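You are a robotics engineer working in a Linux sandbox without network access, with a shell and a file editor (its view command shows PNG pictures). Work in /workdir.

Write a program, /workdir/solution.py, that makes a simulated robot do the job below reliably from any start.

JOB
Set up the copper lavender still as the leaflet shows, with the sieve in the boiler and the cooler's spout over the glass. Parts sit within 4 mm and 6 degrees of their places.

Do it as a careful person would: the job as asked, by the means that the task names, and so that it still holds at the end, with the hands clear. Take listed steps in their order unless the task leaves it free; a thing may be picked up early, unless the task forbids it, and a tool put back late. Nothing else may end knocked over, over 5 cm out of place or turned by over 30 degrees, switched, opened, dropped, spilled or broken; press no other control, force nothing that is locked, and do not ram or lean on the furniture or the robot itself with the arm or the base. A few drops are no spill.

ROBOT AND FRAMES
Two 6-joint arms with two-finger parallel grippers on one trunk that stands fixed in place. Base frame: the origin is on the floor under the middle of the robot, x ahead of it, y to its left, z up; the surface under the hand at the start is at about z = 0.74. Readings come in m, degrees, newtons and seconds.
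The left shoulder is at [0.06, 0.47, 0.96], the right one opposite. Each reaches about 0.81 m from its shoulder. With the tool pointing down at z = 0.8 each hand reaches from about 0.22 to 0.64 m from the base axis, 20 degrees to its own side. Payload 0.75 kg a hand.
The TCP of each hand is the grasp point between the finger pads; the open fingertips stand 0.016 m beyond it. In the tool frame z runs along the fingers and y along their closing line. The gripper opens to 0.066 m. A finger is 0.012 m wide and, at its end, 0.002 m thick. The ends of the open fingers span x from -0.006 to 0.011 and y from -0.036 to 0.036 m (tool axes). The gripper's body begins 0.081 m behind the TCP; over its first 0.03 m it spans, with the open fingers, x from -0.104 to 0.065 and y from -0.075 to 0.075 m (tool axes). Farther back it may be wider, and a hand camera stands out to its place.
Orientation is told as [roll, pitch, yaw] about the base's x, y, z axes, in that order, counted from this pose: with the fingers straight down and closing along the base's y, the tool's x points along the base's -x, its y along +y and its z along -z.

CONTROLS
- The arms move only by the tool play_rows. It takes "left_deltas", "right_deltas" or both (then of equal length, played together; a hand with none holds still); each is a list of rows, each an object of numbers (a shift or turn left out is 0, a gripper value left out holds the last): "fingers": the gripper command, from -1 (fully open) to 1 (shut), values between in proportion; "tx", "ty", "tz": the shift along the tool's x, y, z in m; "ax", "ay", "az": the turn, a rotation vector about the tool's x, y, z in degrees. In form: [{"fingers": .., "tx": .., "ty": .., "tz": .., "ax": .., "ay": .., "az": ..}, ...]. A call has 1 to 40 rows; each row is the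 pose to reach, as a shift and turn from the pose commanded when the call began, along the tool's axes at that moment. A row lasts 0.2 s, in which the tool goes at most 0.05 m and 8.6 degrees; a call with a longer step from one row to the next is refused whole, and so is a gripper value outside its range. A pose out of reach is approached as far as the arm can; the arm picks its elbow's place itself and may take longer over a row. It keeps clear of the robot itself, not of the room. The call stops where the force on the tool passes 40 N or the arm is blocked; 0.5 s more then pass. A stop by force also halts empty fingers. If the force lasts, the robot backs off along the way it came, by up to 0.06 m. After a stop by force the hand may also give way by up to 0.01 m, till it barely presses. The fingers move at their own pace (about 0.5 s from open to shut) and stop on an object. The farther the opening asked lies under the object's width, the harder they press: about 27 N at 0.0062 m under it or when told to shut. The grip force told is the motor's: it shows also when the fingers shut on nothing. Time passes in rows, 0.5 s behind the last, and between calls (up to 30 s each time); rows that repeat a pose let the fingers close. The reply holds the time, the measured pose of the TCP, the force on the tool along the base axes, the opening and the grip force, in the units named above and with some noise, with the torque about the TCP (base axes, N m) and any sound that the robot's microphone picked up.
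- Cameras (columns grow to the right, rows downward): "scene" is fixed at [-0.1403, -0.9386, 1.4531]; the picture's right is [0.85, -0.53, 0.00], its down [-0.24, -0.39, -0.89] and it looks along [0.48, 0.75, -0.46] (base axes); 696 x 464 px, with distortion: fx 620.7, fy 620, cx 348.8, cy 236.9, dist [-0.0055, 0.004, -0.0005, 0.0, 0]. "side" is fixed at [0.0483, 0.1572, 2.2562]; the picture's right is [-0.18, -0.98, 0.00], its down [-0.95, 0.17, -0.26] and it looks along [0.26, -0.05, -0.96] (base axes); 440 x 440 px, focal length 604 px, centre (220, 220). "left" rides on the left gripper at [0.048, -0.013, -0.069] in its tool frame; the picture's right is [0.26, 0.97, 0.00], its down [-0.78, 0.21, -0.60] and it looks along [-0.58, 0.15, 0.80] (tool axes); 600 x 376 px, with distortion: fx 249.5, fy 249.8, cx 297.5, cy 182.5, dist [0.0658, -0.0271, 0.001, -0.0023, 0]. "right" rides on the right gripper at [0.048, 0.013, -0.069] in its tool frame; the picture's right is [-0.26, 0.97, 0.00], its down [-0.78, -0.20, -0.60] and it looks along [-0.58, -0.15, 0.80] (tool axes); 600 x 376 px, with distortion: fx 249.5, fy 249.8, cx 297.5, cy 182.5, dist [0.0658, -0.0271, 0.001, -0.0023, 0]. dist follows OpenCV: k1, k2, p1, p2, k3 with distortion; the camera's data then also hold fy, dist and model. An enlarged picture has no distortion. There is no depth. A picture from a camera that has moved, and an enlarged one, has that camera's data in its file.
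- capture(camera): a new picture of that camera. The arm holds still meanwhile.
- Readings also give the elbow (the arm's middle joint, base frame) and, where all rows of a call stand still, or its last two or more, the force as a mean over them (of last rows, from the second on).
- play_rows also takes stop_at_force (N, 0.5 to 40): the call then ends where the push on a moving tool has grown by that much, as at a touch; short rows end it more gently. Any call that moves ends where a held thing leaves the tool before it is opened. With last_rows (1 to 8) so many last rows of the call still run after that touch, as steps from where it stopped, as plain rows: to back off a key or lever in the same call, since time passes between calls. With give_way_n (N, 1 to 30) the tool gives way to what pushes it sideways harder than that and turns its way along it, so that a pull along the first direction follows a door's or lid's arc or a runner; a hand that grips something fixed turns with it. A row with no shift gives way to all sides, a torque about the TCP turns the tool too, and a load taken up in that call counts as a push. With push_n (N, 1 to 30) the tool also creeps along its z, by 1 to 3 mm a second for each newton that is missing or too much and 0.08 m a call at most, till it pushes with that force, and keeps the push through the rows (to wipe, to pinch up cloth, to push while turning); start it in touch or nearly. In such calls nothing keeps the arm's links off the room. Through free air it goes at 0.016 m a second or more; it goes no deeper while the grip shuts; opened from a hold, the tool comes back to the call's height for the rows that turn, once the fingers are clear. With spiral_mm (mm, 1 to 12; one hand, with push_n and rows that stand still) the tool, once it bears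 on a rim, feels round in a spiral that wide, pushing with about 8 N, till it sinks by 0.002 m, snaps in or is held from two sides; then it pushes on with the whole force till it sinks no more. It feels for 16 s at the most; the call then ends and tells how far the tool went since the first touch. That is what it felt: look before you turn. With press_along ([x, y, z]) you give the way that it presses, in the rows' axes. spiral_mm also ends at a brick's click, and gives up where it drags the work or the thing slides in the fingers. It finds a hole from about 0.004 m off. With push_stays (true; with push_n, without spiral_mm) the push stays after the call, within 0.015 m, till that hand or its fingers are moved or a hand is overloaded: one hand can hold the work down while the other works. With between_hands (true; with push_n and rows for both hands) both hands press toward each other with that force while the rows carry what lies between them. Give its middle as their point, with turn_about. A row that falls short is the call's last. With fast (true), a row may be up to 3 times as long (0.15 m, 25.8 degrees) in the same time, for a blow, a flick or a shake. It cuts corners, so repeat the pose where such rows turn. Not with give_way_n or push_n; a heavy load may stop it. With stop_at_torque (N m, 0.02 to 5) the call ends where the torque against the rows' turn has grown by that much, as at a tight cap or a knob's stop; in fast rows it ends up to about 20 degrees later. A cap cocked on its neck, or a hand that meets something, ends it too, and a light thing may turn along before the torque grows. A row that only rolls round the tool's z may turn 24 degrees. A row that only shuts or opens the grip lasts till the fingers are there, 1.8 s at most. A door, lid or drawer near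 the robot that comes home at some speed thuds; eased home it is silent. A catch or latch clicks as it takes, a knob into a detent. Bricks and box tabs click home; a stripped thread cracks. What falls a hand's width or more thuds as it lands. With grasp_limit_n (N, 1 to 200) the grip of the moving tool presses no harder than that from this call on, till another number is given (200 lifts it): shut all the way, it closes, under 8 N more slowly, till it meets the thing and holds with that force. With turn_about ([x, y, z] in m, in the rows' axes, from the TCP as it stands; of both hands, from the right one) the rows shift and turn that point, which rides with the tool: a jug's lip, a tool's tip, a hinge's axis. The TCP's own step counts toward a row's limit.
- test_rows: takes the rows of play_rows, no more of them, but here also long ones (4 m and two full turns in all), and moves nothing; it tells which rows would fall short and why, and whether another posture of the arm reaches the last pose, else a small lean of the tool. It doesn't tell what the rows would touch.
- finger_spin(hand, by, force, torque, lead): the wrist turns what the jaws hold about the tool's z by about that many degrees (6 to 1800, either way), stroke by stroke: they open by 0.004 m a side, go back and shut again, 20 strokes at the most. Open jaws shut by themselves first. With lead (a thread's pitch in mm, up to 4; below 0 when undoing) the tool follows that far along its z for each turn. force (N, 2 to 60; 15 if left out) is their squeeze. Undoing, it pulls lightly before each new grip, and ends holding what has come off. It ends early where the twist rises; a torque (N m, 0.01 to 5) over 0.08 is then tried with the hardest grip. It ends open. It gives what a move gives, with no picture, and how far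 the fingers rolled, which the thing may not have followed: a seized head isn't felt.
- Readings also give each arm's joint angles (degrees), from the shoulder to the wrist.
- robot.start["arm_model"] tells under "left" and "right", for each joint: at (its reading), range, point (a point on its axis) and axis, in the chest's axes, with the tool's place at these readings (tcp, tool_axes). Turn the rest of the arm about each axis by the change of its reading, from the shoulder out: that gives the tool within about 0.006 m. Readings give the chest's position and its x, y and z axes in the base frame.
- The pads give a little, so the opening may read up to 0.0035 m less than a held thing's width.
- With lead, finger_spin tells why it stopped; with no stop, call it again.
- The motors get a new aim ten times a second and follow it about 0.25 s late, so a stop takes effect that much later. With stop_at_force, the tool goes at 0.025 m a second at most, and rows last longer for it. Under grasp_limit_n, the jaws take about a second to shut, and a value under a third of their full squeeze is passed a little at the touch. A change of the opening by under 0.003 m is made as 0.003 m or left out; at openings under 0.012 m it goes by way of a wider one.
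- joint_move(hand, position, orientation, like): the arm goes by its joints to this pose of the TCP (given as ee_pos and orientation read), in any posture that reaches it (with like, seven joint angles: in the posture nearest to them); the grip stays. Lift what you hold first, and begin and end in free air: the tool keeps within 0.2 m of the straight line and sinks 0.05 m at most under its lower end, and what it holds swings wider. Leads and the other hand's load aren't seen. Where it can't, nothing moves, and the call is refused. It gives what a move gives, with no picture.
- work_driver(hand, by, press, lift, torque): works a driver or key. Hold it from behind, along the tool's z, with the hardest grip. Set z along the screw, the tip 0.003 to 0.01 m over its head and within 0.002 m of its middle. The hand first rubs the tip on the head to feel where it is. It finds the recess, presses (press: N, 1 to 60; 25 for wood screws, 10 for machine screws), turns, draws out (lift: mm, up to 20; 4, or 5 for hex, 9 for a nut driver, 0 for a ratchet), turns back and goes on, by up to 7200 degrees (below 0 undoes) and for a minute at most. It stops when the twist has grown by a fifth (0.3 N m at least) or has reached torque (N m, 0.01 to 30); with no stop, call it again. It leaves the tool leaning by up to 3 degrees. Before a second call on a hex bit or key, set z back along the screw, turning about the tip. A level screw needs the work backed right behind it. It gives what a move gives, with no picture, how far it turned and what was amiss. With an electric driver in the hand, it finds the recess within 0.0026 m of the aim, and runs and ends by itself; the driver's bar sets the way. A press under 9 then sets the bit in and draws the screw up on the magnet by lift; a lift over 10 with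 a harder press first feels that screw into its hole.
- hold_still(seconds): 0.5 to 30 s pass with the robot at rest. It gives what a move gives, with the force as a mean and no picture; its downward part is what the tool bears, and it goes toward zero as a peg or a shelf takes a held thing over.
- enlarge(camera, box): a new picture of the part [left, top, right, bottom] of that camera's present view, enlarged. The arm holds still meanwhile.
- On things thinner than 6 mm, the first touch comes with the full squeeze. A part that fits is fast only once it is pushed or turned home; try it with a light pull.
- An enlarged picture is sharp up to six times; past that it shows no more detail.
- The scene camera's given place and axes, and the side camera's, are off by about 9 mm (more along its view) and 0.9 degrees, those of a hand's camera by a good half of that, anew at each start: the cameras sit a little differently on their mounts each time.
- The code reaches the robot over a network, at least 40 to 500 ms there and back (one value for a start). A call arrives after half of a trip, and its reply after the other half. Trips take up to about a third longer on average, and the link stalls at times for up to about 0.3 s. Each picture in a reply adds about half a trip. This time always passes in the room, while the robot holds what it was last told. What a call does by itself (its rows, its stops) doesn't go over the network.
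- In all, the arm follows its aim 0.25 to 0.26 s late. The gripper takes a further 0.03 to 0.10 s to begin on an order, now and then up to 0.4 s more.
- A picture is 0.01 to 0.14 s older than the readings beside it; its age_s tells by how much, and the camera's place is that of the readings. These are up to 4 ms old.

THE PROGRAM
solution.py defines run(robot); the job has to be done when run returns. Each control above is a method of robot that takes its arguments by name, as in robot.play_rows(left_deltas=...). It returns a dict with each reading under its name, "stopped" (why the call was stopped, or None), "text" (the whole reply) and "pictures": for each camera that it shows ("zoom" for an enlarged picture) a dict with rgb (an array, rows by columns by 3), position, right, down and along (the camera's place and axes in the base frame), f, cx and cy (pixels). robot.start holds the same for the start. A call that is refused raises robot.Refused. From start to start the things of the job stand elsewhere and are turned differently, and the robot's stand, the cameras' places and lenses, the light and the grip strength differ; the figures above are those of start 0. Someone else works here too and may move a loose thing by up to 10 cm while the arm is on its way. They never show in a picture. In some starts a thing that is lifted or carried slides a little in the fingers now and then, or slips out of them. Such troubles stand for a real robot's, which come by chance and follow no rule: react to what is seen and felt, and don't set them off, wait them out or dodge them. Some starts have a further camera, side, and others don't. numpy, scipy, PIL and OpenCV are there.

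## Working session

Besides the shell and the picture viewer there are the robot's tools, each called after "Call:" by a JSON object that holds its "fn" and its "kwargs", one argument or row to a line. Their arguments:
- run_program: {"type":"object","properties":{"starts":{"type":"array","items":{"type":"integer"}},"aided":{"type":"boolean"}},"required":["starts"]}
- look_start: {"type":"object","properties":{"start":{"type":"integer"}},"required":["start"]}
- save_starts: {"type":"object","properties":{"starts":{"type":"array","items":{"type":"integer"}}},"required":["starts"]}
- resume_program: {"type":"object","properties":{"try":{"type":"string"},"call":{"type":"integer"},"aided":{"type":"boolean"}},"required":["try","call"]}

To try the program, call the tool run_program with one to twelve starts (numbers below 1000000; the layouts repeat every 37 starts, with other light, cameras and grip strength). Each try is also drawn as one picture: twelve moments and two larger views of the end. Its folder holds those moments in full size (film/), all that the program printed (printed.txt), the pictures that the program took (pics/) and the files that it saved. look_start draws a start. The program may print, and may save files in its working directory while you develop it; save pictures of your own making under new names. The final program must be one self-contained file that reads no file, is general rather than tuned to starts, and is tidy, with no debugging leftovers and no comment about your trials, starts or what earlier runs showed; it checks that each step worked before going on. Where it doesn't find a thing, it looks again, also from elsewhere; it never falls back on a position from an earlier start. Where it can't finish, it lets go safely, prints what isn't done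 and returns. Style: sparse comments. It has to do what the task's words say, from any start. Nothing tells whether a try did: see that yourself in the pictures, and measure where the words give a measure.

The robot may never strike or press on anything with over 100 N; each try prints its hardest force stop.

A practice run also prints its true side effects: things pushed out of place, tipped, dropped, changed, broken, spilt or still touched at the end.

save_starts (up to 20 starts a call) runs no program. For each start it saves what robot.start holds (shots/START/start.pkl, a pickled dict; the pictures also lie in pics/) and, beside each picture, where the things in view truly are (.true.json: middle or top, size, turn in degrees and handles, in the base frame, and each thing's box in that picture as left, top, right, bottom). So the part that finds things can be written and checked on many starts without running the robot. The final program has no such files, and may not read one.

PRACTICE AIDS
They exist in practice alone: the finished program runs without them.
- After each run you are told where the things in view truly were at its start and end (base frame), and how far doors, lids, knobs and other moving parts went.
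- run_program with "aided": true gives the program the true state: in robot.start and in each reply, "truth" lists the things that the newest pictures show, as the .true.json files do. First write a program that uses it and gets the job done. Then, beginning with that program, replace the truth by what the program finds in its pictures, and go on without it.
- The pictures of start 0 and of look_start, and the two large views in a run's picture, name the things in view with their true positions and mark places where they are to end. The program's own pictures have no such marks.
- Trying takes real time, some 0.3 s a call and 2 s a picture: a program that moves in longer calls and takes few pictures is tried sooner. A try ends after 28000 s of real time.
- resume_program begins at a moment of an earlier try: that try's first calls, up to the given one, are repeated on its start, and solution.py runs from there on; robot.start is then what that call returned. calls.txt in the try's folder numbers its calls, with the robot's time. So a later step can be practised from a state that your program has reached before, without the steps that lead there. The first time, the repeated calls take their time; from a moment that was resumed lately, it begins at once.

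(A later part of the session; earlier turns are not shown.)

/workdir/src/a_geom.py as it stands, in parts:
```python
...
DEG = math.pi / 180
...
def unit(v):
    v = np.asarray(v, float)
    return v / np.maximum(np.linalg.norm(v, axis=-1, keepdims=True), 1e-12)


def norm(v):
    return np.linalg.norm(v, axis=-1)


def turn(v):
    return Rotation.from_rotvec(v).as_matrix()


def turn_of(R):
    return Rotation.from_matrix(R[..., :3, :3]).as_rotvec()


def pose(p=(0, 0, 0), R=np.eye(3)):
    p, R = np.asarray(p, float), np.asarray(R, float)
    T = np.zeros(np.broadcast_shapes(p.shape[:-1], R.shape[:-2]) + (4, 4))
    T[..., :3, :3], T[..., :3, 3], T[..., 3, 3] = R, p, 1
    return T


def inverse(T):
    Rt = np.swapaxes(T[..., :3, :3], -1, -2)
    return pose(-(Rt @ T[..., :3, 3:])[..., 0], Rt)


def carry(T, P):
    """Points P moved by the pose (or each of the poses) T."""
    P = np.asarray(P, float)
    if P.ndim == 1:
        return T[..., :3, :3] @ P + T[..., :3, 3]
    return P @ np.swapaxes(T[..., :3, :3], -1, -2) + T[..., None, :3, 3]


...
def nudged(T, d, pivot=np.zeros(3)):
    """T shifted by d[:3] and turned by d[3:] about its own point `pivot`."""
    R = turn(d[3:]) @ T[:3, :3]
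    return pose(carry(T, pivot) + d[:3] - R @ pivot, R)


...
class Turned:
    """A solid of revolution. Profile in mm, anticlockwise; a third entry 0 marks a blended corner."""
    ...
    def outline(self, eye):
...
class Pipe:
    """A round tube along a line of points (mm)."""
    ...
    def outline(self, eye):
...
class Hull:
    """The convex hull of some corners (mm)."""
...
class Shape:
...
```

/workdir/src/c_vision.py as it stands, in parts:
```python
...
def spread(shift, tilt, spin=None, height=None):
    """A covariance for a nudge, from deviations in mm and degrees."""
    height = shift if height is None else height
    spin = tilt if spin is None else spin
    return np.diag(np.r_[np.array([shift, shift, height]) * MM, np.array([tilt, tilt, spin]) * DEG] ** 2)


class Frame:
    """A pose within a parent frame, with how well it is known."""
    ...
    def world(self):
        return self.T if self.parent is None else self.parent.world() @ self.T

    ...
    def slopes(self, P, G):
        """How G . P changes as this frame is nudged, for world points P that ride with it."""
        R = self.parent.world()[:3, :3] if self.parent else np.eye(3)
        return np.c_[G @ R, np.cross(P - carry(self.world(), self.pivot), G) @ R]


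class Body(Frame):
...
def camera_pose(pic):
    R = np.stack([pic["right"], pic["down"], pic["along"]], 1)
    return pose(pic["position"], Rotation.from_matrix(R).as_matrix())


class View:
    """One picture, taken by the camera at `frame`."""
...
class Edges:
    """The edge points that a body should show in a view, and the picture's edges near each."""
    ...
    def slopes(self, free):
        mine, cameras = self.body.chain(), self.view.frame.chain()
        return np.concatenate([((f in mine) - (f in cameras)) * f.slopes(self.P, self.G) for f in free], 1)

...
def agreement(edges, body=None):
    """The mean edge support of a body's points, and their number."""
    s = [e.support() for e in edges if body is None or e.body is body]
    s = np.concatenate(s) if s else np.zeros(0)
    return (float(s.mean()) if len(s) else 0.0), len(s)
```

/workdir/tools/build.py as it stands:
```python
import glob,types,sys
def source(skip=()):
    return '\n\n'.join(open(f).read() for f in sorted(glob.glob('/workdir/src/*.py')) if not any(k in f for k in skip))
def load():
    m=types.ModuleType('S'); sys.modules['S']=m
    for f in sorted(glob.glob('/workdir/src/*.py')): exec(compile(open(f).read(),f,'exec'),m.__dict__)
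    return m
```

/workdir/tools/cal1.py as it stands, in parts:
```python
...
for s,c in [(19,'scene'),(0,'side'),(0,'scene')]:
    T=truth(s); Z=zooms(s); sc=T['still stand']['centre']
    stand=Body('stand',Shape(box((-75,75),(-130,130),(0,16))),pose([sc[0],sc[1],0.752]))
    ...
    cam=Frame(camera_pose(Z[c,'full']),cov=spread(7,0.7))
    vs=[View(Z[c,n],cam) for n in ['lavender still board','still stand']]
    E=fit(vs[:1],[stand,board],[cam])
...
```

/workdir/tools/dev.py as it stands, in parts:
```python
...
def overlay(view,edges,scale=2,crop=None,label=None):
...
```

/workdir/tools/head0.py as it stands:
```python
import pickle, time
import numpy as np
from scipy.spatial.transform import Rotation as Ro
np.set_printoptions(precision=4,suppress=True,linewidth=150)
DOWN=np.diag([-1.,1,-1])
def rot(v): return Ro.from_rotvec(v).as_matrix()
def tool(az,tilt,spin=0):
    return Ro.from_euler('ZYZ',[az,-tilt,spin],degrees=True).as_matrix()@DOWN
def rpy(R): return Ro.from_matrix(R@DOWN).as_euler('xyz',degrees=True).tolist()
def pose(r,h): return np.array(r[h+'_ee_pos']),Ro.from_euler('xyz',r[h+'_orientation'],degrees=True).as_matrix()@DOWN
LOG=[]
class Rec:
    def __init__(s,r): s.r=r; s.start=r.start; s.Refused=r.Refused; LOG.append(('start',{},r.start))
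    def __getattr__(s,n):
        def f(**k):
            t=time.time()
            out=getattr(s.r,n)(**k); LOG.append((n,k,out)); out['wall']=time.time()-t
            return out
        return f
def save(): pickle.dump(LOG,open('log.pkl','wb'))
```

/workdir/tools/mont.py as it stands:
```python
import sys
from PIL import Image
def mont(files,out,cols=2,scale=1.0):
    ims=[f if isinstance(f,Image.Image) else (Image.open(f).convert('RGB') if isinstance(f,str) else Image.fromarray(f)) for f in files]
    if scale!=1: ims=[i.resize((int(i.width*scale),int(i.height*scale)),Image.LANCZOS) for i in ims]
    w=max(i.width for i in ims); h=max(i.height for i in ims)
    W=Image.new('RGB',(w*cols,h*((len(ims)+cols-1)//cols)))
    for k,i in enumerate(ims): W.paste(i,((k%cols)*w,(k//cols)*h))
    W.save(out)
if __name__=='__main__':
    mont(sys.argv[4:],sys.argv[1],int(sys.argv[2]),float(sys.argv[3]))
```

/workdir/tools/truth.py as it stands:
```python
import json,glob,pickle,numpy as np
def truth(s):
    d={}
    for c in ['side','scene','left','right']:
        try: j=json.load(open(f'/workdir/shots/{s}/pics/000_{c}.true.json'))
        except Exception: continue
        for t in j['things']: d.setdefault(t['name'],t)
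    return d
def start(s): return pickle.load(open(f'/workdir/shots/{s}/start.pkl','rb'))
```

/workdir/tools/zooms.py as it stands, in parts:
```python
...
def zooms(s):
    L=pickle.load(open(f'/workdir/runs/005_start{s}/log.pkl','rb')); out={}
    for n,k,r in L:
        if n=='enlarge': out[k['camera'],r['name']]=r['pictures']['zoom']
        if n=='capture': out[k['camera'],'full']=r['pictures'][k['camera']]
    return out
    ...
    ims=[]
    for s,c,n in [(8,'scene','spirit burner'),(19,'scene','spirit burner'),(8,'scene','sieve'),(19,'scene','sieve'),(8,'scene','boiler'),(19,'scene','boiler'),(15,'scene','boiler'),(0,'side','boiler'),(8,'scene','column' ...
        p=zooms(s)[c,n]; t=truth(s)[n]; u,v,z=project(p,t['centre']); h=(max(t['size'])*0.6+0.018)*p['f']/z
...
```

```bash
cd /workdir; cat > src/b_shapes.py <<'E'
# ---------------------------------------------------------------- the kit
E
cat > tools/spec0.py <<'E'
SPEC = dict(
 burner=dict(p=[(0,0),(20,0),(21,1),(21,17),(15,22),(6,22),(5,28),(2.7,28),(2,34),(0,34)]),
 sieve=dict(p=[(0,0),(22.2,0),(23,.8),(23,2),(3,2),(3,18),(5,18),(6.5,20),(6.5,32),(4.5,34),(0,34)]),
 boiler=dict(p=[(0,0),(30,0),(31,1),(31,4),(38,9,0),(44,20,0),(44,30,0),(38,40,0),(27.5,47),(27.5,64),(25.5,64),(24,62),(24,52),(20,52),(20,46,0),(30,30,0),(30,5,0),(0,5)]),
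 column=dict(p=[(21,0),(22,0),(23.5,2),(23.5,8),(27.5,8),(27.5,24),(28,27,0),(27.5,30),(27.5,46),(25.5,46),(24,44),(24,12),(21,12)]),
 onion=dict(p=[(0,8),(21,8),(21,0),(22,0),(23.5,2),(23.5,8),(27.5,8),(27,12,0),(31,20,0),(31,28,0),(26,37,0),(16,44,0),(10.5,46),(10.5,60),(7.5,60),(5.5,58),(5.5,48),(0,48)]),
 cooler=dict(p=[(0,0),(24,0),(25,1),(25,69),(26.3,70.5),(25,72),(23.5,72),(22,70),(22,4),(0,4)], s=[(24,12),(44,11),(49,7),(49.5,2)], r=[2.5]),
 glass=dict(p=[(0,0),(17,0),(18,1),(18,48),(15,48),(15,4),(0,4)]),
 thermometer=dict(p=[(0,0),(1.2,0),(2.5,3),(2.5,14),(14,14),(15,15),(15,25),(14,26),(0,26)]),
 coil=dict(p=[(0,0),(20,0),(21.3,1.5),(21.3,4),(3,4),(3,66),(10.5,70),(10.5,80),(10.5,94),(7.5,94),(5.5,92),(5.5,82),(0,82)], h=[18.3,2.6,8,8.6,5.9]),
 neck=dict(t=[135,76,12,6,40], c=[(0,0),(3.5,0),(5,2),(5,10),(9,10),(9,13),(0,13)], s=[(0,81),(6.5,81),(6.5,96),(4.5,96),(3,94),(3,83),(0,83)], x=[110]),
 stand=dict(b=[75,130,16,1], a=[17,64,17,-72,-41,-72], r1=[(22,16),(26.5,16),(26.5,20),(23.5,20),(22,18.5)], r2=[(19,16),(23,16),(23,20),(20.5,20),(19,18.5)],
    t=[(32,61),(43,61),(43,68),(35,68),(32,65)], l=[39,62,50.5,3,110], d=[(0,16),(15,16),(15,17),(7,25),(6.5,25),(6.5,76),(30,76),(30,87),(27.5,87),(26,85),(26,82),(0,82)]),
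 board=dict(b=[160,340,12,1], a=[-20,-290,115,-290,-110,-287], p1=[(0,12),(12,12),(12,24),(0,24)], p2=[(0,12),(12,12),(12,64),(0,64)], p3=[(0,12),(10,12),(10,28),(4,28),(3,26),(3,14),(0,14)]),
)
E
cat > tools/modelfit.py <<'E'
from dev import *
from zooms import zooms
import copy,pprint
def slab(x,y,z,c,step):
    return Hull([(i*(x-a),j*(y-b),h) for i in(-1,1) for j in(-1,1) for a,b,h in [(c,0,0),(0,c,0),(c,0,z-c),(0,c,z-c),(c,c,z)]],step=step)
def bend(c,r,a0,a1): return [(c[0]+r*math.cos(a),0,c[1]+r*math.sin(a)) for a in np.linspace(a0,a1,7)*DEG]
def make(n,s):
    if n=='cooler': return Shape(Turned(s['p']),Pipe([(r,0,z) for r,z in s['s']],s['r'][0]))
    if n=='coil':
        R,r,z0,pitch,turns=s['h']; t=np.linspace(0,turns,150); return Shape(Turned(s['p']),Pipe(np.c_[R*np.cos(2*np.pi*t),HAND*R*np.sin(2*np.pi*t),z0+pitch*t],r))
    if n=='neck':
        L,H,b,r,dz=s['t']; return Shape(Pipe([(0,0,13)]+bend((b,H-b),b,180,90)+bend((L-b,H-b),b,90,0)+[(L,0,dz+13)],r),Turned(s['c']),Turned(s['c'],(L,0,dz)),Turned(s['s'],(s['x'][0],0,0)))
    if n=='stand':
        a=s['a']; r0,z0,r1,r,an=s['l']; A=(a[0],a[1],0)
        return Shape(slab(*s['b'],3),Turned(s['r1'],A),Turned(s['t'],A),Turned(s['d'],(a[2],a[3],0)),Turned(s['r2'],(a[4],a[5],0)),
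            *[Pipe([(a[0]+q*math.cos(w*DEG),a[1]+q*math.sin(w*DEG),z) for q,z in[(r0,z0),(r1,16)]],r) for w in(0,an,-an)])
    if n=='board':
        a=s['a']; return Shape(slab(*s['b'],6),Turned(s['p1'],(a[0],a[1],0)),Turned(s['p2'],(a[2],a[3],0)),Turned(s['p3'],(a[4],a[5],0)))
    return Shape(Turned(s['p']))
HAND=1
NAMES={'spirit burner':'burner','boiler':'boiler','sieve':'sieve','column':'column','onion head':'onion','cooler':'cooler','cooling coil':'coil','thermometer':'thermometer','collecting glass':'glass','swan neck':'neck','still stand':'stand','lavender still board':'board'}
HEIGHT=dict(burner=34,boiler=64,sieve=34,column=46,onion=60,cooler=72,coil=94,thermometer=26,glass=48)
def true_bodies(s,SH):
    """upright bodies only get exact poses; tilted ones are guessed"""
    T=truth(s); B={}; nk=T['swan neck']['centre']; c=np.array([round(nk[0]-0.0375,2),nk[1]+0.29])
    B['stand']=Body('stand',SH['stand'],pose([*c,0.752])); B['board']=Body('board',SH['board'],pose([c[0]-0.01,c[1],0.74]))
    B['neck']=Body('neck',SH['neck'],pose([c[0]-0.03,c[1]-0.29,0.754]),cov=spread(.5,.3))
    for N,t in T.items():
        n=NAMES.get(N)
        if n not in HEIGHT: continue
        R=turn(EZ*t['yaw']*DEG); p=np.array(t['centre']); 
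        if n=='cooler': R=R@turn(-EZ*np.pi/2)
        if t['tilt']==180: R=turn(EX*np.pi)
        mid=np.array([12.5 if n=='cooler' else 0,0,HEIGHT[n]/2])*MM
        b=Body(n,SH[n],pose(p-R@mid,R),cov=spread(.3,.02,.5 if n in('cooler','coil') else .01,.02)); b.tilt=t['tilt']; b.mid=mid; b.true=p; B[n]=b
    return B
def setup(SH,starts=(0,2,8,15,19,27)):
    out=[]
    for s in starts:
        B=true_bodies(s,SH); Z=zooms(s); cams={}; V={}
        up=[b for b in B.values() if getattr(b,'tilt',0) in(0,180)]
        for c in['scene','side']:
            cams[c]=cam=Frame(camera_pose(Z[c,'full']),cov=spread(8,0.7))
            for N,n in NAMES.items():
                if (c,N) in Z: V[c,n]=View(Z[c,N],cam)
            fit([View(Z[c,'full'],cam)],up,[cam]); cam.cov=cam.cov*9+spread(2,.1)
            fit([V[c,'board'],V[c,'stand']],up,[cam]); cam.cov=cam.cov*9+spread(1,.05)
            fit([V[c,n] for n in('board','stand','neck','boiler','burner','onion') if (c,n) in V],up,[cam]); cam.cov=spread(8,0.7)
        for n,b in B.items():
            vs=[V[c,n] for c in cams if (c,n) in V]; best=None
            if getattr(b,'tilt',0) not in(0,180): opts=[turn(EZ*a*DEG)@turn(EY*b.tilt*DEG) for a in range(0,360,10)]; cov=spread(1,1,5)
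            elif n=='coil': opts=[turn(EZ*a*DEG) for a in range(0,360,30)]; cov=spread(.3,.02,15,.02)
            else: continue
            for R in opts:
                b.T=pose(b.true-R@b.mid,R); b.cov=cov; a=agreement(fit(vs,[b],[b],up,rounds=2))[0]
                if best is None or a>best[0]: best=(a,b.T)
            b.T=best[1]; b.cov=spread(1,2,10) if b.tilt else spread(.3,.02,10,.02)
            if n=='coil' and b.tilt==0: print(s,'coil yaw',turn_of(b.T)[2]/DEG,truth(s)['cooling coil']['yaw'],best[0])
        out.append((s,B,cams,V))
    return out
def show(data,items,out='/workdir/view/a.png',cols=4):
    ims=[]
    for s0,c,n in items:
        s,B,cams,V=[d for d in data if d[0]==s0][0]
        E=[Edges(V[c,n],B[n],list(B.values()),4,5)]; ims.append(overlay(V[c,n],E,2,True,f'{s} {c} {n} {agreement(E)[0]:.2f}'))
    mont(ims,out,cols)
def flat(x,path=()):
    if isinstance(x,dict): return [p for k in x for p in flat(x[k],path+(k,))]
    if isinstance(x,(list,tuple)):
        return [p for k in range(len(x)) for p in flat(x[k],path+(k,)) if not(isinstance(x,tuple) and k==2)]
    return [(path,x)]
def put(x,path,v):
    if not path: return v
    if isinstance(x,dict): return {k:(put(x[k],path[1:],v) if k==path[0] else x[k]) for k in x}
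    return type(x)(put(e,path[1:],v) if k==path[0] else e for k,e in enumerate(x))
def groups(spec,fixed=()):
    """tie equal neighbouring radii / heights of a profile"""
    F=dict(flat(spec)); G=[]; seen=set()
    for p,v in F.items():
        if p in seen or v==0 or p in fixed: continue
        g=[p]
        if len(p)==3:
            m=len(spec[p[0]])
            for sg in(1,-1):
                k=p[1]
                while True:
                    k=(k+sg)%m; q=(p[0],k,p[2])
                    if F[q]!=v or q in g: break
                    g.append(q)
        seen|=set(g)
        if not any(q in fixed for q in g): G.append(g)
    return G,F
def points(sh,eye): return np.concatenate([s.outline(eye)[0] for s in sh.solids if s.drawn])
def refine(n,spec,obs,width,sig=1.0,fixed=(),mk=None):
    """obs: list of (views, body, others)"""
    mk=mk or make
    G,F=groups(spec,fixed); sh=mk(n,spec); alt=[]
    for g in G:
        for eps in(1e-3,-1e-3):
            s2=spec
            for p in g: s2=put(s2,p,F[p]+eps)
            a=mk(n,s2)
            if len(points(a,np.ones(3)))==len(points(sh,np.ones(3))): break
        alt.append((a,eps))
    rows=[]; nb=len(obs); K=len(G)
    for i,(vs,b,others) in enumerate(obs):
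        b.shape=sh
        for v in vs:
            e=Edges(v,b,others,int(3*width)+2,2.5)
            if not e.count: continue
            W=b.world(); eye=carry(inverse(W),v.eye()); P0=points(sh,eye)[e.index]
            J=np.zeros((e.count,K+6*nb))
            for k,(a,eps) in enumerate(alt):
                P1=points(a,eye)
                if len(P1)==len(points(sh,eye)) : J[:,k]=(((P1[e.index]-P0)@W[:3,:3].T)*e.G).sum(1)/eps
            if b.cov is not None: J[:,K+6*i:K+6*i+6]=e.slopes([b])
            rows.append((J,e.strength,e.offset))
    J,st,off=[np.concatenate(x) for x in zip(*rows)]
    info=np.eye(K+6*nb)/sig**2
    for i,(vs,b,o) in enumerate(obs):
        if b.cov is not None: info[K+6*i:K+6*i+6,K+6*i:K+6*i+6]=np.linalg.inv(b.cov)
    d=np.zeros(len(info))
    for w in [width,width,width,(width+1)/2,(width+1)/2,1,1,1]:
        p=st*np.exp(-.5*((off-(J@d)[:,None])/w)**2); p/=(p.sum(1)+.15)[:,None]*4*w
        H=info+J.T@(J*p.sum(1)[:,None]); d=np.linalg.solve(H,J.T@(p*off).sum(1))
    for k,g in enumerate(G):
        for p in g: spec=put(spec,p,round(float(F[p]+d[k]),2))
    sh=mk(n,spec)
    for i,(vs,b,o) in enumerate(obs):
        b.shape=sh
        if b.cov is not None: b.T=nudged(b.T,d[K+6*i:K+6*i+6],b.pivot)
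    return spec
def obs_of(data,n): return [([V[c,n] for c in cams if (c,n) in V],B[n],list(B.values())) for s,B,cams,V in data if n in B]
def recal(data):
    for s,B,cams,V in data:
        for c,cam in cams.items():
            cam.cov=spread(3,.2); fit([v for (cc,n),v in V.items() if cc==c],list(B.values()),[cam],wide=False,rounds=2)
def savespec(SPEC,f='/workdir/tools/spec1.py'): open(f,'w').write('SPEC='+pprint.pformat(SPEC,width=220,sort_dicts=False,compact=True))
E
cd tools; cat > m1.py <<'E'
from modelfit import *
from spec0 import SPEC
SH={n:make(n,s) for n,s in SPEC.items()}
t=time.time(); data=setup(SH); print(time.time()-t)
for it,w in enumerate([3,3,2,1.5]):
    for n in SPEC:
        fx={'stand':[('b',0),('b',1),('l',1)],'board':[('b',0),('b',1),('b',2)]}.get(n,[])
        SPEC[n]=refine(n,SPEC[n],obs_of(data,n),w,fixed=fx)
    recal(data); print(time.time()-t)
savespec(SPEC)
pickle.dump([(s,{n:(b.T,b.cov) for n,b in B.items()},{c:f.T for c,f in cams.items()}) for s,B,cams,V in data],open('m1.pkl','wb'))
show(data,[(19,'scene','burner'),(19,'scene','sieve'),(19,'scene','boiler'),(0,'side','boiler'),(15,'scene','column'),(2,'side','column'),(8,'scene','onion'),(27,'side','onion'),(19,'scene','thermometer'),(19,'scene','glass'),(0,'side','cooler'),(19,'scene','coil'),(27,'side','coil'),(19,'scene','neck'),(19,'scene','stand'),(0,'side','stand')])
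E
python3 m1.py; cat spec1.py
```

```text
0 coil yaw 85.96236348366546 35.0 0.3747595423137405
2 coil yaw -69.31514776092608 -90.0 0.4105389472770936
8 coil yaw 98.319314999861 71.0 0.3792762080435306
15 coil yaw 23.756141942811134 0.0 0.41059135376544914
19 coil yaw -30.30686250848774 -60.0 0.3497339154527321
26.70086169242859
40.80948567390442
54.59395217895508
68.34506797790527
82.21634364128113
SPEC={'burner': {'p': [(0, 0), (19.52, 0), (20.93, 0.68), (20.93, 17.8), (16.01, 22.88), (5.89, 22.88), (5.02, 27.88), (2.69, 27.88), (2.17, 33.89), (0, 33.89)]},
 'sieve': {'p': [(0, 0), (21.3, 0), (22.8, 0.75), (22.8, 2.87), (2.89, 2.87), (2.89, 19.35), (4.97, 19.35), (6.35, 20.07), (6.35, 33.35), (5.08, 33.91), (0, 33.91)]},
 'boiler': {'p': [(0, 0), (30.42, 0), (34.96, 2.74), (34.96, 2.82), (40.08, 6.32, 0), (43.58, 12.86, 0), (43.58, 26.85, 0), (39.99, 38.25, 0), (28.0, 46.32), (28.0, 64.34), (25.46, 64.34), (24.06, 62.68), (24.06, 50.37),
                  (17.92, 50.37), (17.92, 50.6, 0), (30.0, 30.0, 0), (30.0, 5.0, 0), (0, 5.0)]},
 'column': {'p': [(21.55, 0), (21.57, 0), (23.36, 1.33), (23.36, 8.42), (27.91, 8.42), (27.91, 24.01), (28.54, 26.67, 0), (27.88, 29.96), (27.88, 46.12), (25.44, 46.12), (24.14, 44.4), (24.14, 7.74), (21.55, 7.74)]},
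 'onion': {'p': [(0, 8.33), (21.7, 8.33), (21.7, 0), (21.65, 0), (23.36, 1.46), (23.36, 8.05), (27.96, 8.05), (27.96, 11.2, 0), (31.11, 18.32, 0), (31.11, 26.39, 0), (25.22, 35.82, 0), (14.66, 41.99, 0), (10.87, 44.38),
                 (10.87, 60.13), (8.51, 60.13), (6.62, 58.0), (6.62, 44.16), (0, 44.16)]},
 'cooler': {'p': [(0, 0), (24.61, 0), (25.84, 0.88), (25.84, 72.24), (26.55, 72.94), (26.31, 72.23), (23.72, 72.23), (22.63, 70.49), (22.63, 4.76), (0, 4.76)],
            's': [(24.42, 15.82), (42.75, 13.83), (47.83, 6.69), (50.58, 2.08)],
            'r': [2.57]},
 'glass': {'p': [(0, 0), (16.93, 0), (17.89, 0.69), (17.89, 49.02), (16.64, 49.02), (16.64, 0.13), (0, 0.13)]},
 'thermometer': {'p': [(0, 0), (0.94, 0), (2.28, 2.49), (2.28, 14.14), (14.27, 14.14), (14.26, 14.25), (14.26, 25.92), (13.93, 25.94), (0, 25.94)]},
 'coil': {'p': [(0, 0), (19.58, 0), (21.4, 1.4), (21.4, 4.09), (3.79, 4.09), (3.79, 67.25), (10.87, 68.2), (10.87, 78.37), (10.87, 94.12), (8.53, 94.12), (6.54, 92.08), (6.54, 78.47), (0, 78.47)],
          'h': [18.7, 2.6, 7.81, 8.66, 5.9]},
 'neck': {'t': [136.51, 72.16, 9.05, 5.62, 31.72],
          'c': [(0, 0), (3.5, 0), (5.54, 2.0), (5.54, 15.36), (9.25, 15.36), (9.25, 15.37), (0, 15.37)],
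          's': [(0, 78.53), (6.64, 78.53), (6.64, 94.59), (6.52, 94.59), (5.2, 91.42), (5.2, 82.98), (0, 82.98)],
          'x': [107.71]},
 'stand': {'b': [75, 130, 15.05, 0.71],
           'a': [17.93, 64.66, 17.83, -70.42, -40.7, -69.0],
           'r1': [(22.75, 19.71), (26.12, 19.71), (26.12, 18.28), (22.48, 18.28), (22.75, 18.88)],
           'r2': [(21.0, 15.68), (21.01, 15.68), (21.01, 19.41), (21.26, 19.41), (21.0, 18.64)],
           't': [(33.65, 62.34), (43.78, 62.34), (43.78, 67.95), (35.21, 67.95), (33.65, 62.29)],
           'l': [42.2, 62, 49.67, 2.64, 110.07],
           'd': [(0, 16.12), (15.82, 16.12), (15.82, 15.74), (6.91, 23.88), (6.64, 23.88), (6.64, 76.02), (30.63, 76.02), (30.63, 86.6), (30.62, 86.6), (30.31, 86.7), (30.31, 78.43), (0, 78.43)]},
 'board': {'b': [160, 340, 12, 0.47],
           'a': [-20.34, -290.49, 114.92, -290.57, -110.37, -285.77],
           'p1': [(0, 11.39), (12.72, 11.39), (12.72, 25.82), (0, 25.82)],
           'p2': [(0, 11.66), (12.71, 11.66), (12.71, 64.4), (0, 64.4)],
           'p3': [(0, 12.02), (11.74, 12.02), (11.74, 27.53), (3.07, 27.53), (2.59, 26.62), (2.59, 13.88), (0, 13.88)]}}
```

View /workdir/view/a.png

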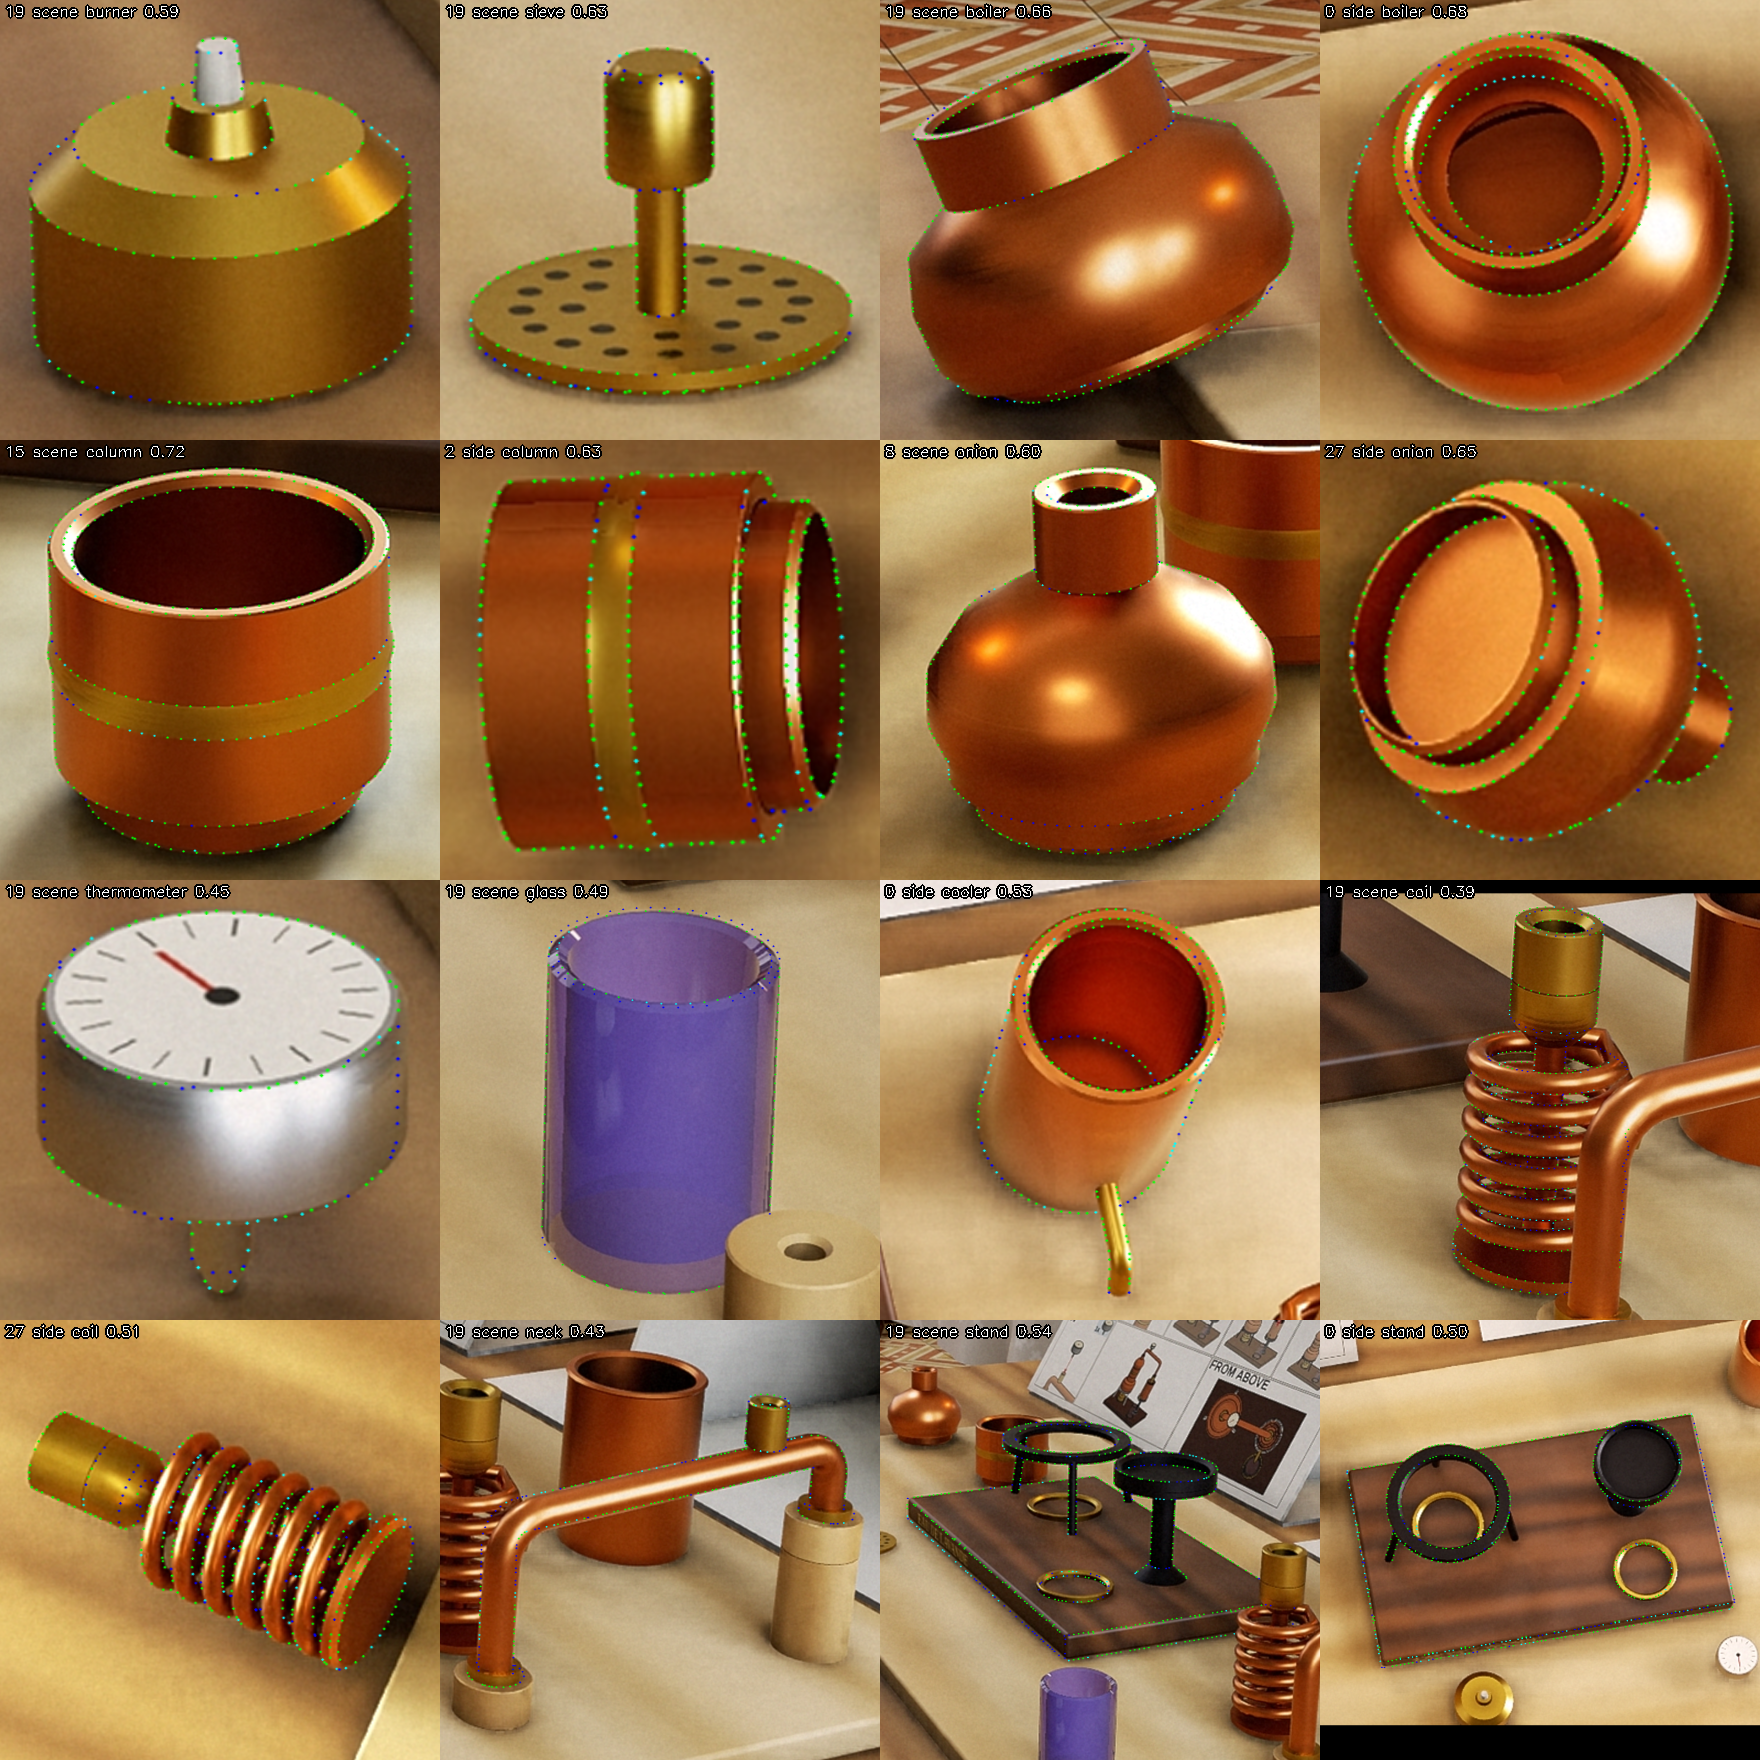

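```bash
cd /workdir; cat > src/d_arm.py <<'E'
# ---------------------------------------------------------------- arm kinematics
# Joint vectors leave out the reading's idle third joint and count the left arm's rolls like the right's.

UPPER_ARM = np.array([0.0595, 0, 0.3])
FOREARM, WRIST_TO_TCP = 0.3, 0.1997
JOINT_LOW = np.array([-170, -100, 22, -168, -100, -170]) * DEG
JOINT_HIGH = np.array([170, 67, 170, 168, 121, 170]) * DEG
FINGERS_DOWN = np.diag([-1.0, 1.0, -1.0])


def about(axis, a):
    a = np.asarray(a, float)
    i, j = (axis + 1) % 3, (axis + 2) % 3
    R = np.zeros(a.shape + (3, 3))
    R[..., axis, axis] = 1
    R[..., i, i] = R[..., j, j] = np.cos(a)
    R[..., j, i], R[..., i, j] = np.sin(a), -np.sin(a)
    return R


def links(shoulder, q):
    """Elbow, wrist and tool pose at the joints q."""
    R = about(2, q[..., 0]) @ about(1, q[..., 1])
    elbow = shoulder + R @ UPPER_ARM
    R = R @ about(1, q[..., 2])
    wrist = elbow + R[..., 2] * FOREARM
    R = R @ about(2, q[..., 3]) @ about(1, q[..., 4]) @ about(2, q[..., 5])
    return elbow, wrist, pose(wrist + R[..., 2] * WRIST_TO_TCP, R)


def joints_for(shoulder, T, flip=False):
    """Joints for the tool poses T and whether they are within reach; flip takes the wrist's other branch."""
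    w = T[..., :3, 3] - WRIST_TO_TCP * T[..., :3, 2] - shoulder
    upper, lean = norm(UPPER_ARM), math.atan2(UPPER_ARM[0], UPPER_ARM[2])
    c = ((w * w).sum(-1) - upper ** 2 - FOREARM ** 2) / (2 * upper * FOREARM)
    bend = np.arccos(np.clip(c, -1, 1))
    q1 = np.arctan2(w[..., 1], w[..., 0])
    q2 = (np.arctan2(norm(w[..., :2]), w[..., 2]) - lean
          - np.arctan2(FOREARM * np.sin(bend), upper + FOREARM * np.cos(bend)))
    M = np.swapaxes(about(2, q1) @ about(1, q2 + lean + bend), -1, -2) @ T[..., :3, :3]
    s = np.where(flip, -1.0, 1.0)
    q = np.stack([q1, q2, lean + bend, np.arctan2(s * M[..., 1, 2], s * M[..., 0, 2]),
                  s * np.arccos(np.clip(M[..., 2, 2], -1, 1)), np.arctan2(s * M[..., 2, 1], -s * M[..., 2, 0])], -1)
    return q, ((q > JOINT_LOW) & (q < JOINT_HIGH)).all(-1)


def hand_turn(heading, tilt, spin=0.0):
    """Tool axes with the fingers leaning from straight down towards `heading`."""
    return about(2, heading) @ about(1, -np.asarray(tilt)) @ about(2, spin) @ FINGERS_DOWN
E
cat tools/head0.py src/a_geom.py src/d_arm.py | sed 's/^def pose(r,h)/def rpose(r,h)/' > solution.py; cat >> solution.py <<'E'
SH={'left':np.array([.06,.47,.96]),'right':np.array([.06,-.47,.96])}
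def project(p,X):
    d=np.array(X)-p['position']; z=d@p['along']
    return p['cx']+p['f']*(d@p['right'])/z, p['cy']+p['f']*(d@p['down'])/z, z
def run(robot):
    robot=Rec(robot); rng=np.random.default_rng(int(robot.start['left_ee_pos'][0]*1e4))
    try:
        st=robot.start
        T={t['name']:t for t in st['truth']}
        park={'left':dict(position=[0.30,0.62,1.1],orientation=rpy(tool(30,0))),'right':dict(position=[0.30,-0.62,1.1],orientation=rpy(tool(-30,0)))}
        for h in park: robot.joint_move(hand=h,**park[h])
        for t in robot.capture(camera='side')['truth']: T[t['name']]=t
        c=np.array(T['still stand']['centre']); nk=np.array(T['swan neck']['centre'])
        for h in park:
            for f in [-0.5,0,0.5,1,-1]:
                robot.play_rows(**{h+'_deltas':[{'fingers':f}]}); r=robot.capture(camera=h); r['name']='fingers'
            cam=np.array([.048,-.013 if h=='left' else .013,-.07]); al=np.array([-.577,.153 if h=='left' else -.153,.802])
            tg=[('stand',c+[.018,.065,0],.06),('stand',c+[.018,-.07,.01],.05),('stand',c+[-.04,-.07,-.025],.035)]*2
            if h=='right': tg+=[('neck',nk+[0,0,0],.09),('neck',nk+[.05,0,.025],.04),('neck',nk+[-.06,0,-.02],.05)]*2
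            for n in (['cooler','cooling coil','collecting glass','thermometer']*2 if h=='right' else ['boiler','sieve','spirit burner','onion head']):
                tg.append((n,np.array(T[n]['centre']),max(T[n]['size'])*.6))
            for n,X,rad in tg:
                for k in range(2000):
                    az=math.atan2(*(X-SH[h])[1::-1])+rng.uniform(-.9,.9)
                    R=hand_turn(az,rng.uniform(0,55)*DEG,rng.uniform(-.6,.6)+rng.choice([0,0,2.6,-2.6]))
                    d=unit(al+np.array([.78,0,.6])*rng.uniform(0.15,.4))
                    p=X-R@(cam+d*rng.uniform(.17,.3)); P=pose(p,R); q,ok=joints_for(SH[h],P)
                    low=carry(P,np.array([[0,.04,.02],[0,-.04,.02],[.07,.08,-.07],[.07,-.08,-.07],[-.11,.08,-.08],[-.11,-.08,-.08]]))
                    if ok and q[4]>.25 and low[:,2].min()>0.93 and low[:,0].max()<0.68 and p[0]>.22: break
                else: continue
                try: robot.joint_move(hand=h,position=p.tolist(),orientation=rpy(R),like=(np.insert(q,2,0)/DEG*([-1,1,1,1,-1,1,-1] if h=='left' else 1)).tolist())
                except robot.Refused as e: print(e); continue
                r=robot.capture(camera=h); r['name']=n; pic=r['pictures'][h]
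                u,v,z=project(pic,X); hh=min(370,max(70,(2*rad+.03)*250/z)); w=hh*600/376
                u=np.clip(u,w/2,600-w/2); v=np.clip(v,hh/2,376-hh/2)
                r=robot.enlarge(camera=h,box=[int(u-w/2),int(v-hh/2),int(u+w/2),int(v+hh/2)]); r['name']=n
            robot.joint_move(hand=h,**park[h])
        # the hands look at each other
        robot.joint_move(hand='right',position=[0.40,-0.12,1.0],orientation=rpy(tool(46,55)))
        for sp in [-45,0,45,90,135]:
            robot.joint_move(hand='left',position=[0.47,0.16,0.98],orientation=rpy(tool(0,0,sp)))
            r=robot.capture(camera='right'); r['name']='hand'
            for cam in ['scene','side']:
                p=st['pictures'][cam]; H,W=p['rgb'].shape[:2]; u,v,z=project(p,[.47,.16,1.05]); hh=.28*p['f']/z; w=hh*W/H
                u=np.clip(u,w/2,W-w/2); v=np.clip(v,hh/2,H-hh/2)
                r=robot.enlarge(camera=cam,box=[int(u-w/2),int(v-hh/2),int(u+w/2),int(v+hh/2)]); r['name']='hand'
    finally: save()
E
```

```text
(no output)
```

Call:
{"fn": "run_program", "kwargs": {
  "starts": [0,12,5],
  "aided": true
}}

```text
start 0: the program ran to its end; ended at 104 s after 136 calls; force stops 0; side effects: none; picture: runs/006_start0/film.png
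truly, at the start (base frame, m): spirit burner middle [0.444, 0.043, 0.769], turned -78.0 degrees; boiler middle [0.645, 0.255, 0.784], turned -90.0 degrees; sieve middle [0.363, 0.164, 0.757], turned -142.0 degrees; column middle [0.64, 0.16, 0.775], turned 109.0 degrees; onion head middle [0.532, 0.291, 0.782], turned 179.0 degrees; cooler middle [0.647, -0.21, 0.788], turned -90.0 degrees; cooling coil middle [0.562, -0.248, 0.799], turned 35.0 degrees; swan neck middle [0.598, -0.31, 0.802], turned -180.0 degrees; thermometer middle [0.443, -0.141, 0.765], turned -46.0 degrees; collecting glass middle [0.47, -0.296, 0.776], turned -168.0 degrees; still stand middle [0.56, -0.02, 0.795], turned -90.0 degrees; lavender still board middle [0.55, -0.02, 0.772], turned -90.0 degrees
truly, at the end (base frame, m): spirit burner middle [0.444, 0.043, 0.769], turned -78.0 degrees; boiler middle [0.645, 0.255, 0.784], turned -90.0 degrees; sieve middle [0.363, 0.164, 0.757], turned -142.0 degrees; column middle [0.64, 0.16, 0.775], turned 109.0 degrees; onion head middle [0.532, 0.291, 0.782], turned 179.0 degrees; cooler middle [0.647, -0.21, 0.788], turned -90.0 degrees; cooling coil middle [0.562, -0.248, 0.799], turned 35.0 degrees; swan neck middle [0.598, -0.31, 0.802], turned -180.0 degrees; thermometer middle [0.443, -0.141, 0.765], turned -46.0 degrees; collecting glass middle [0.47, -0.296, 0.776], turned -168.0 degrees; still stand middle [0.56, -0.02, 0.795], turned -90.0 degrees; lavender still board middle [0.55, -0.02, 0.772], turned -90.0 degrees; lavender still leaflet middle [0.824, 0.297, 0.873], turned -90.0 degrees
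truly, parts that move: brown carton back top flap turns from 90 (shut) to 0 (open) degrees: 0 at the start, 0 to 0 on the way, 0 at the end; brown carton front top flap turns from 90 (shut) to 0 (open) degrees: 0 at the start, 0 to 0 on the way, 0 at the end

start 12: the program ran to its end; ended at 110 s after 136 calls; force stops 0; side effects: none; picture: runs/006_start12/film.png
truly, at the start (base frame, m): spirit burner middle [0.357, 0.244, 0.757], turned 12.0 degrees; boiler middle [0.645, 0.305, 0.784], turned -90.0 degrees; sieve middle [0.4, 0.144, 0.769], turned 76.0 degrees; column middle [0.59, 0.213, 0.775], turned -90.0 degrees; onion head middle [0.537, 0.365, 0.782], turned 162.0 degrees; cooler middle [0.635, -0.192, 0.788], turned -117.0 degrees; cooling coil middle [0.543, -0.194, 0.799], turned 22.0 degrees; swan neck middle [0.597, -0.26, 0.802], turned 180.0 degrees; thermometer middle [0.442, 0.072, 0.765], turned -114.0 degrees; collecting glass middle [0.439, -0.076, 0.776], turned 14.0 degrees; still stand middle [0.56, 0.03, 0.795], turned -90.0 degrees; lavender still board middle [0.55, 0.03, 0.772], turned -90.0 degrees
truly, at the end (base frame, m): spirit burner middle [0.357, 0.244, 0.757], turned 12.0 degrees; boiler middle [0.645, 0.305, 0.784], turned -90.0 degrees; sieve middle [0.4, 0.144, 0.769], turned 76.0 degrees; column middle [0.59, 0.213, 0.775], turned -90.0 degrees; onion head middle [0.537, 0.365, 0.782], turned 162.0 degrees; cooler middle [0.635, -0.192, 0.788], turned -117.0 degrees; cooling coil middle [0.543, -0.194, 0.799], turned 22.0 degrees; swan neck middle [0.597, -0.26, 0.802], turned 180.0 degrees; thermometer middle [0.442, 0.072, 0.765], turned -114.0 degrees; collecting glass middle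 [0.439, -0.076, 0.776], turned 14.0 degrees; still stand middle [0.56, 0.03, 0.795], turned -90.0 degrees; lavender still board middle [0.55, 0.03, 0.772], turned -90.0 degrees; lavender still leaflet middle [0.839, 0.322, 0.873], turned -92.0 degrees
truly, parts that move: brown carton left top flap turns from 90 (shut) to 0 (open) degrees: 0 at the start, 0 to 0 on the way, 0 at the end; brown carton back top flap turns from 90 (shut) to 0 (open) degrees: 0 at the start, 0 to 0 on the way, 0 at the end

start 5: the program ran to its end; ended at 109 s after 136 calls; force stops 0; side effects: none; picture: runs/006_start5/film.png
truly, at the start (base frame, m): spirit burner middle [0.343, 0.248, 0.757], turned -131.0 degrees; boiler middle [0.634, 0.297, 0.784], turned 81.0 degrees; sieve middle [0.367, 0.144, 0.757], turned -105.0 degrees; column middle [0.59, 0.163, 0.775], turned -90.0 degrees; onion head middle [0.524, 0.294, 0.782], turned 25.0 degrees; cooler middle [0.661, -0.242, 0.788], turned 170.0 degrees; cooling coil middle [0.545, -0.21, 0.799], turned -90.0 degrees; swan neck middle [0.598, -0.31, 0.802], turned -180.0 degrees; thermometer middle [0.44, -0.201, 0.765], turned 55.0 degrees; collecting glass middle [0.353, -0.232, 0.764], turned -106.0 degrees; still stand middle [0.56, -0.02, 0.795], turned -90.0 degrees; lavender still board middle [0.55, -0.02, 0.772], turned -90.0 degrees
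truly, at the end (base frame, m): spirit burner middle [0.343, 0.248, 0.757], turned -131.0 degrees; boiler middle [0.634, 0.297, 0.784], turned 81.0 degrees; sieve middle [0.367, 0.144, 0.757], turned -105.0 degrees; column middle [0.59, 0.163, 0.775], turned -90.0 degrees; onion head middle [0.524, 0.294, 0.782], turned 25.0 degrees; cooler middle [0.661, -0.242, 0.788], turned 170.0 degrees; cooling coil middle [0.545, -0.21, 0.799], turned -90.0 degrees; swan neck middle [0.598, -0.31, 0.802], turned -180.0 degrees; thermometer middle [0.44, -0.201, 0.765], turned 55.0 degrees; collecting glass middle [0.353, -0.232, 0.764], turned -106.0 degrees; still stand middle [0.56, -0.02, 0.795], turned -90.0 degrees; lavender still board middle [0.55, -0.02, 0.772], turned -90.0 degrees; lavender still leaflet middle [0.845, 0.29, 0.873], turned -90.0 degrees
truly, parts that move: brown carton back top flap turns from 90 (shut) to 0 (open) degrees: 0 at the start, 0 to 0 on the way, 0 at the end; brown carton front top flap turns from 90 (shut) to 0 (open) degrees: 0 at the start, 0 to 0 on the way, 0 at the end; brown carton left top flap turns from 90 (shut) to 0 (open) degrees: 0 at the start, 0 to 0 on the way, 0 at the end
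```

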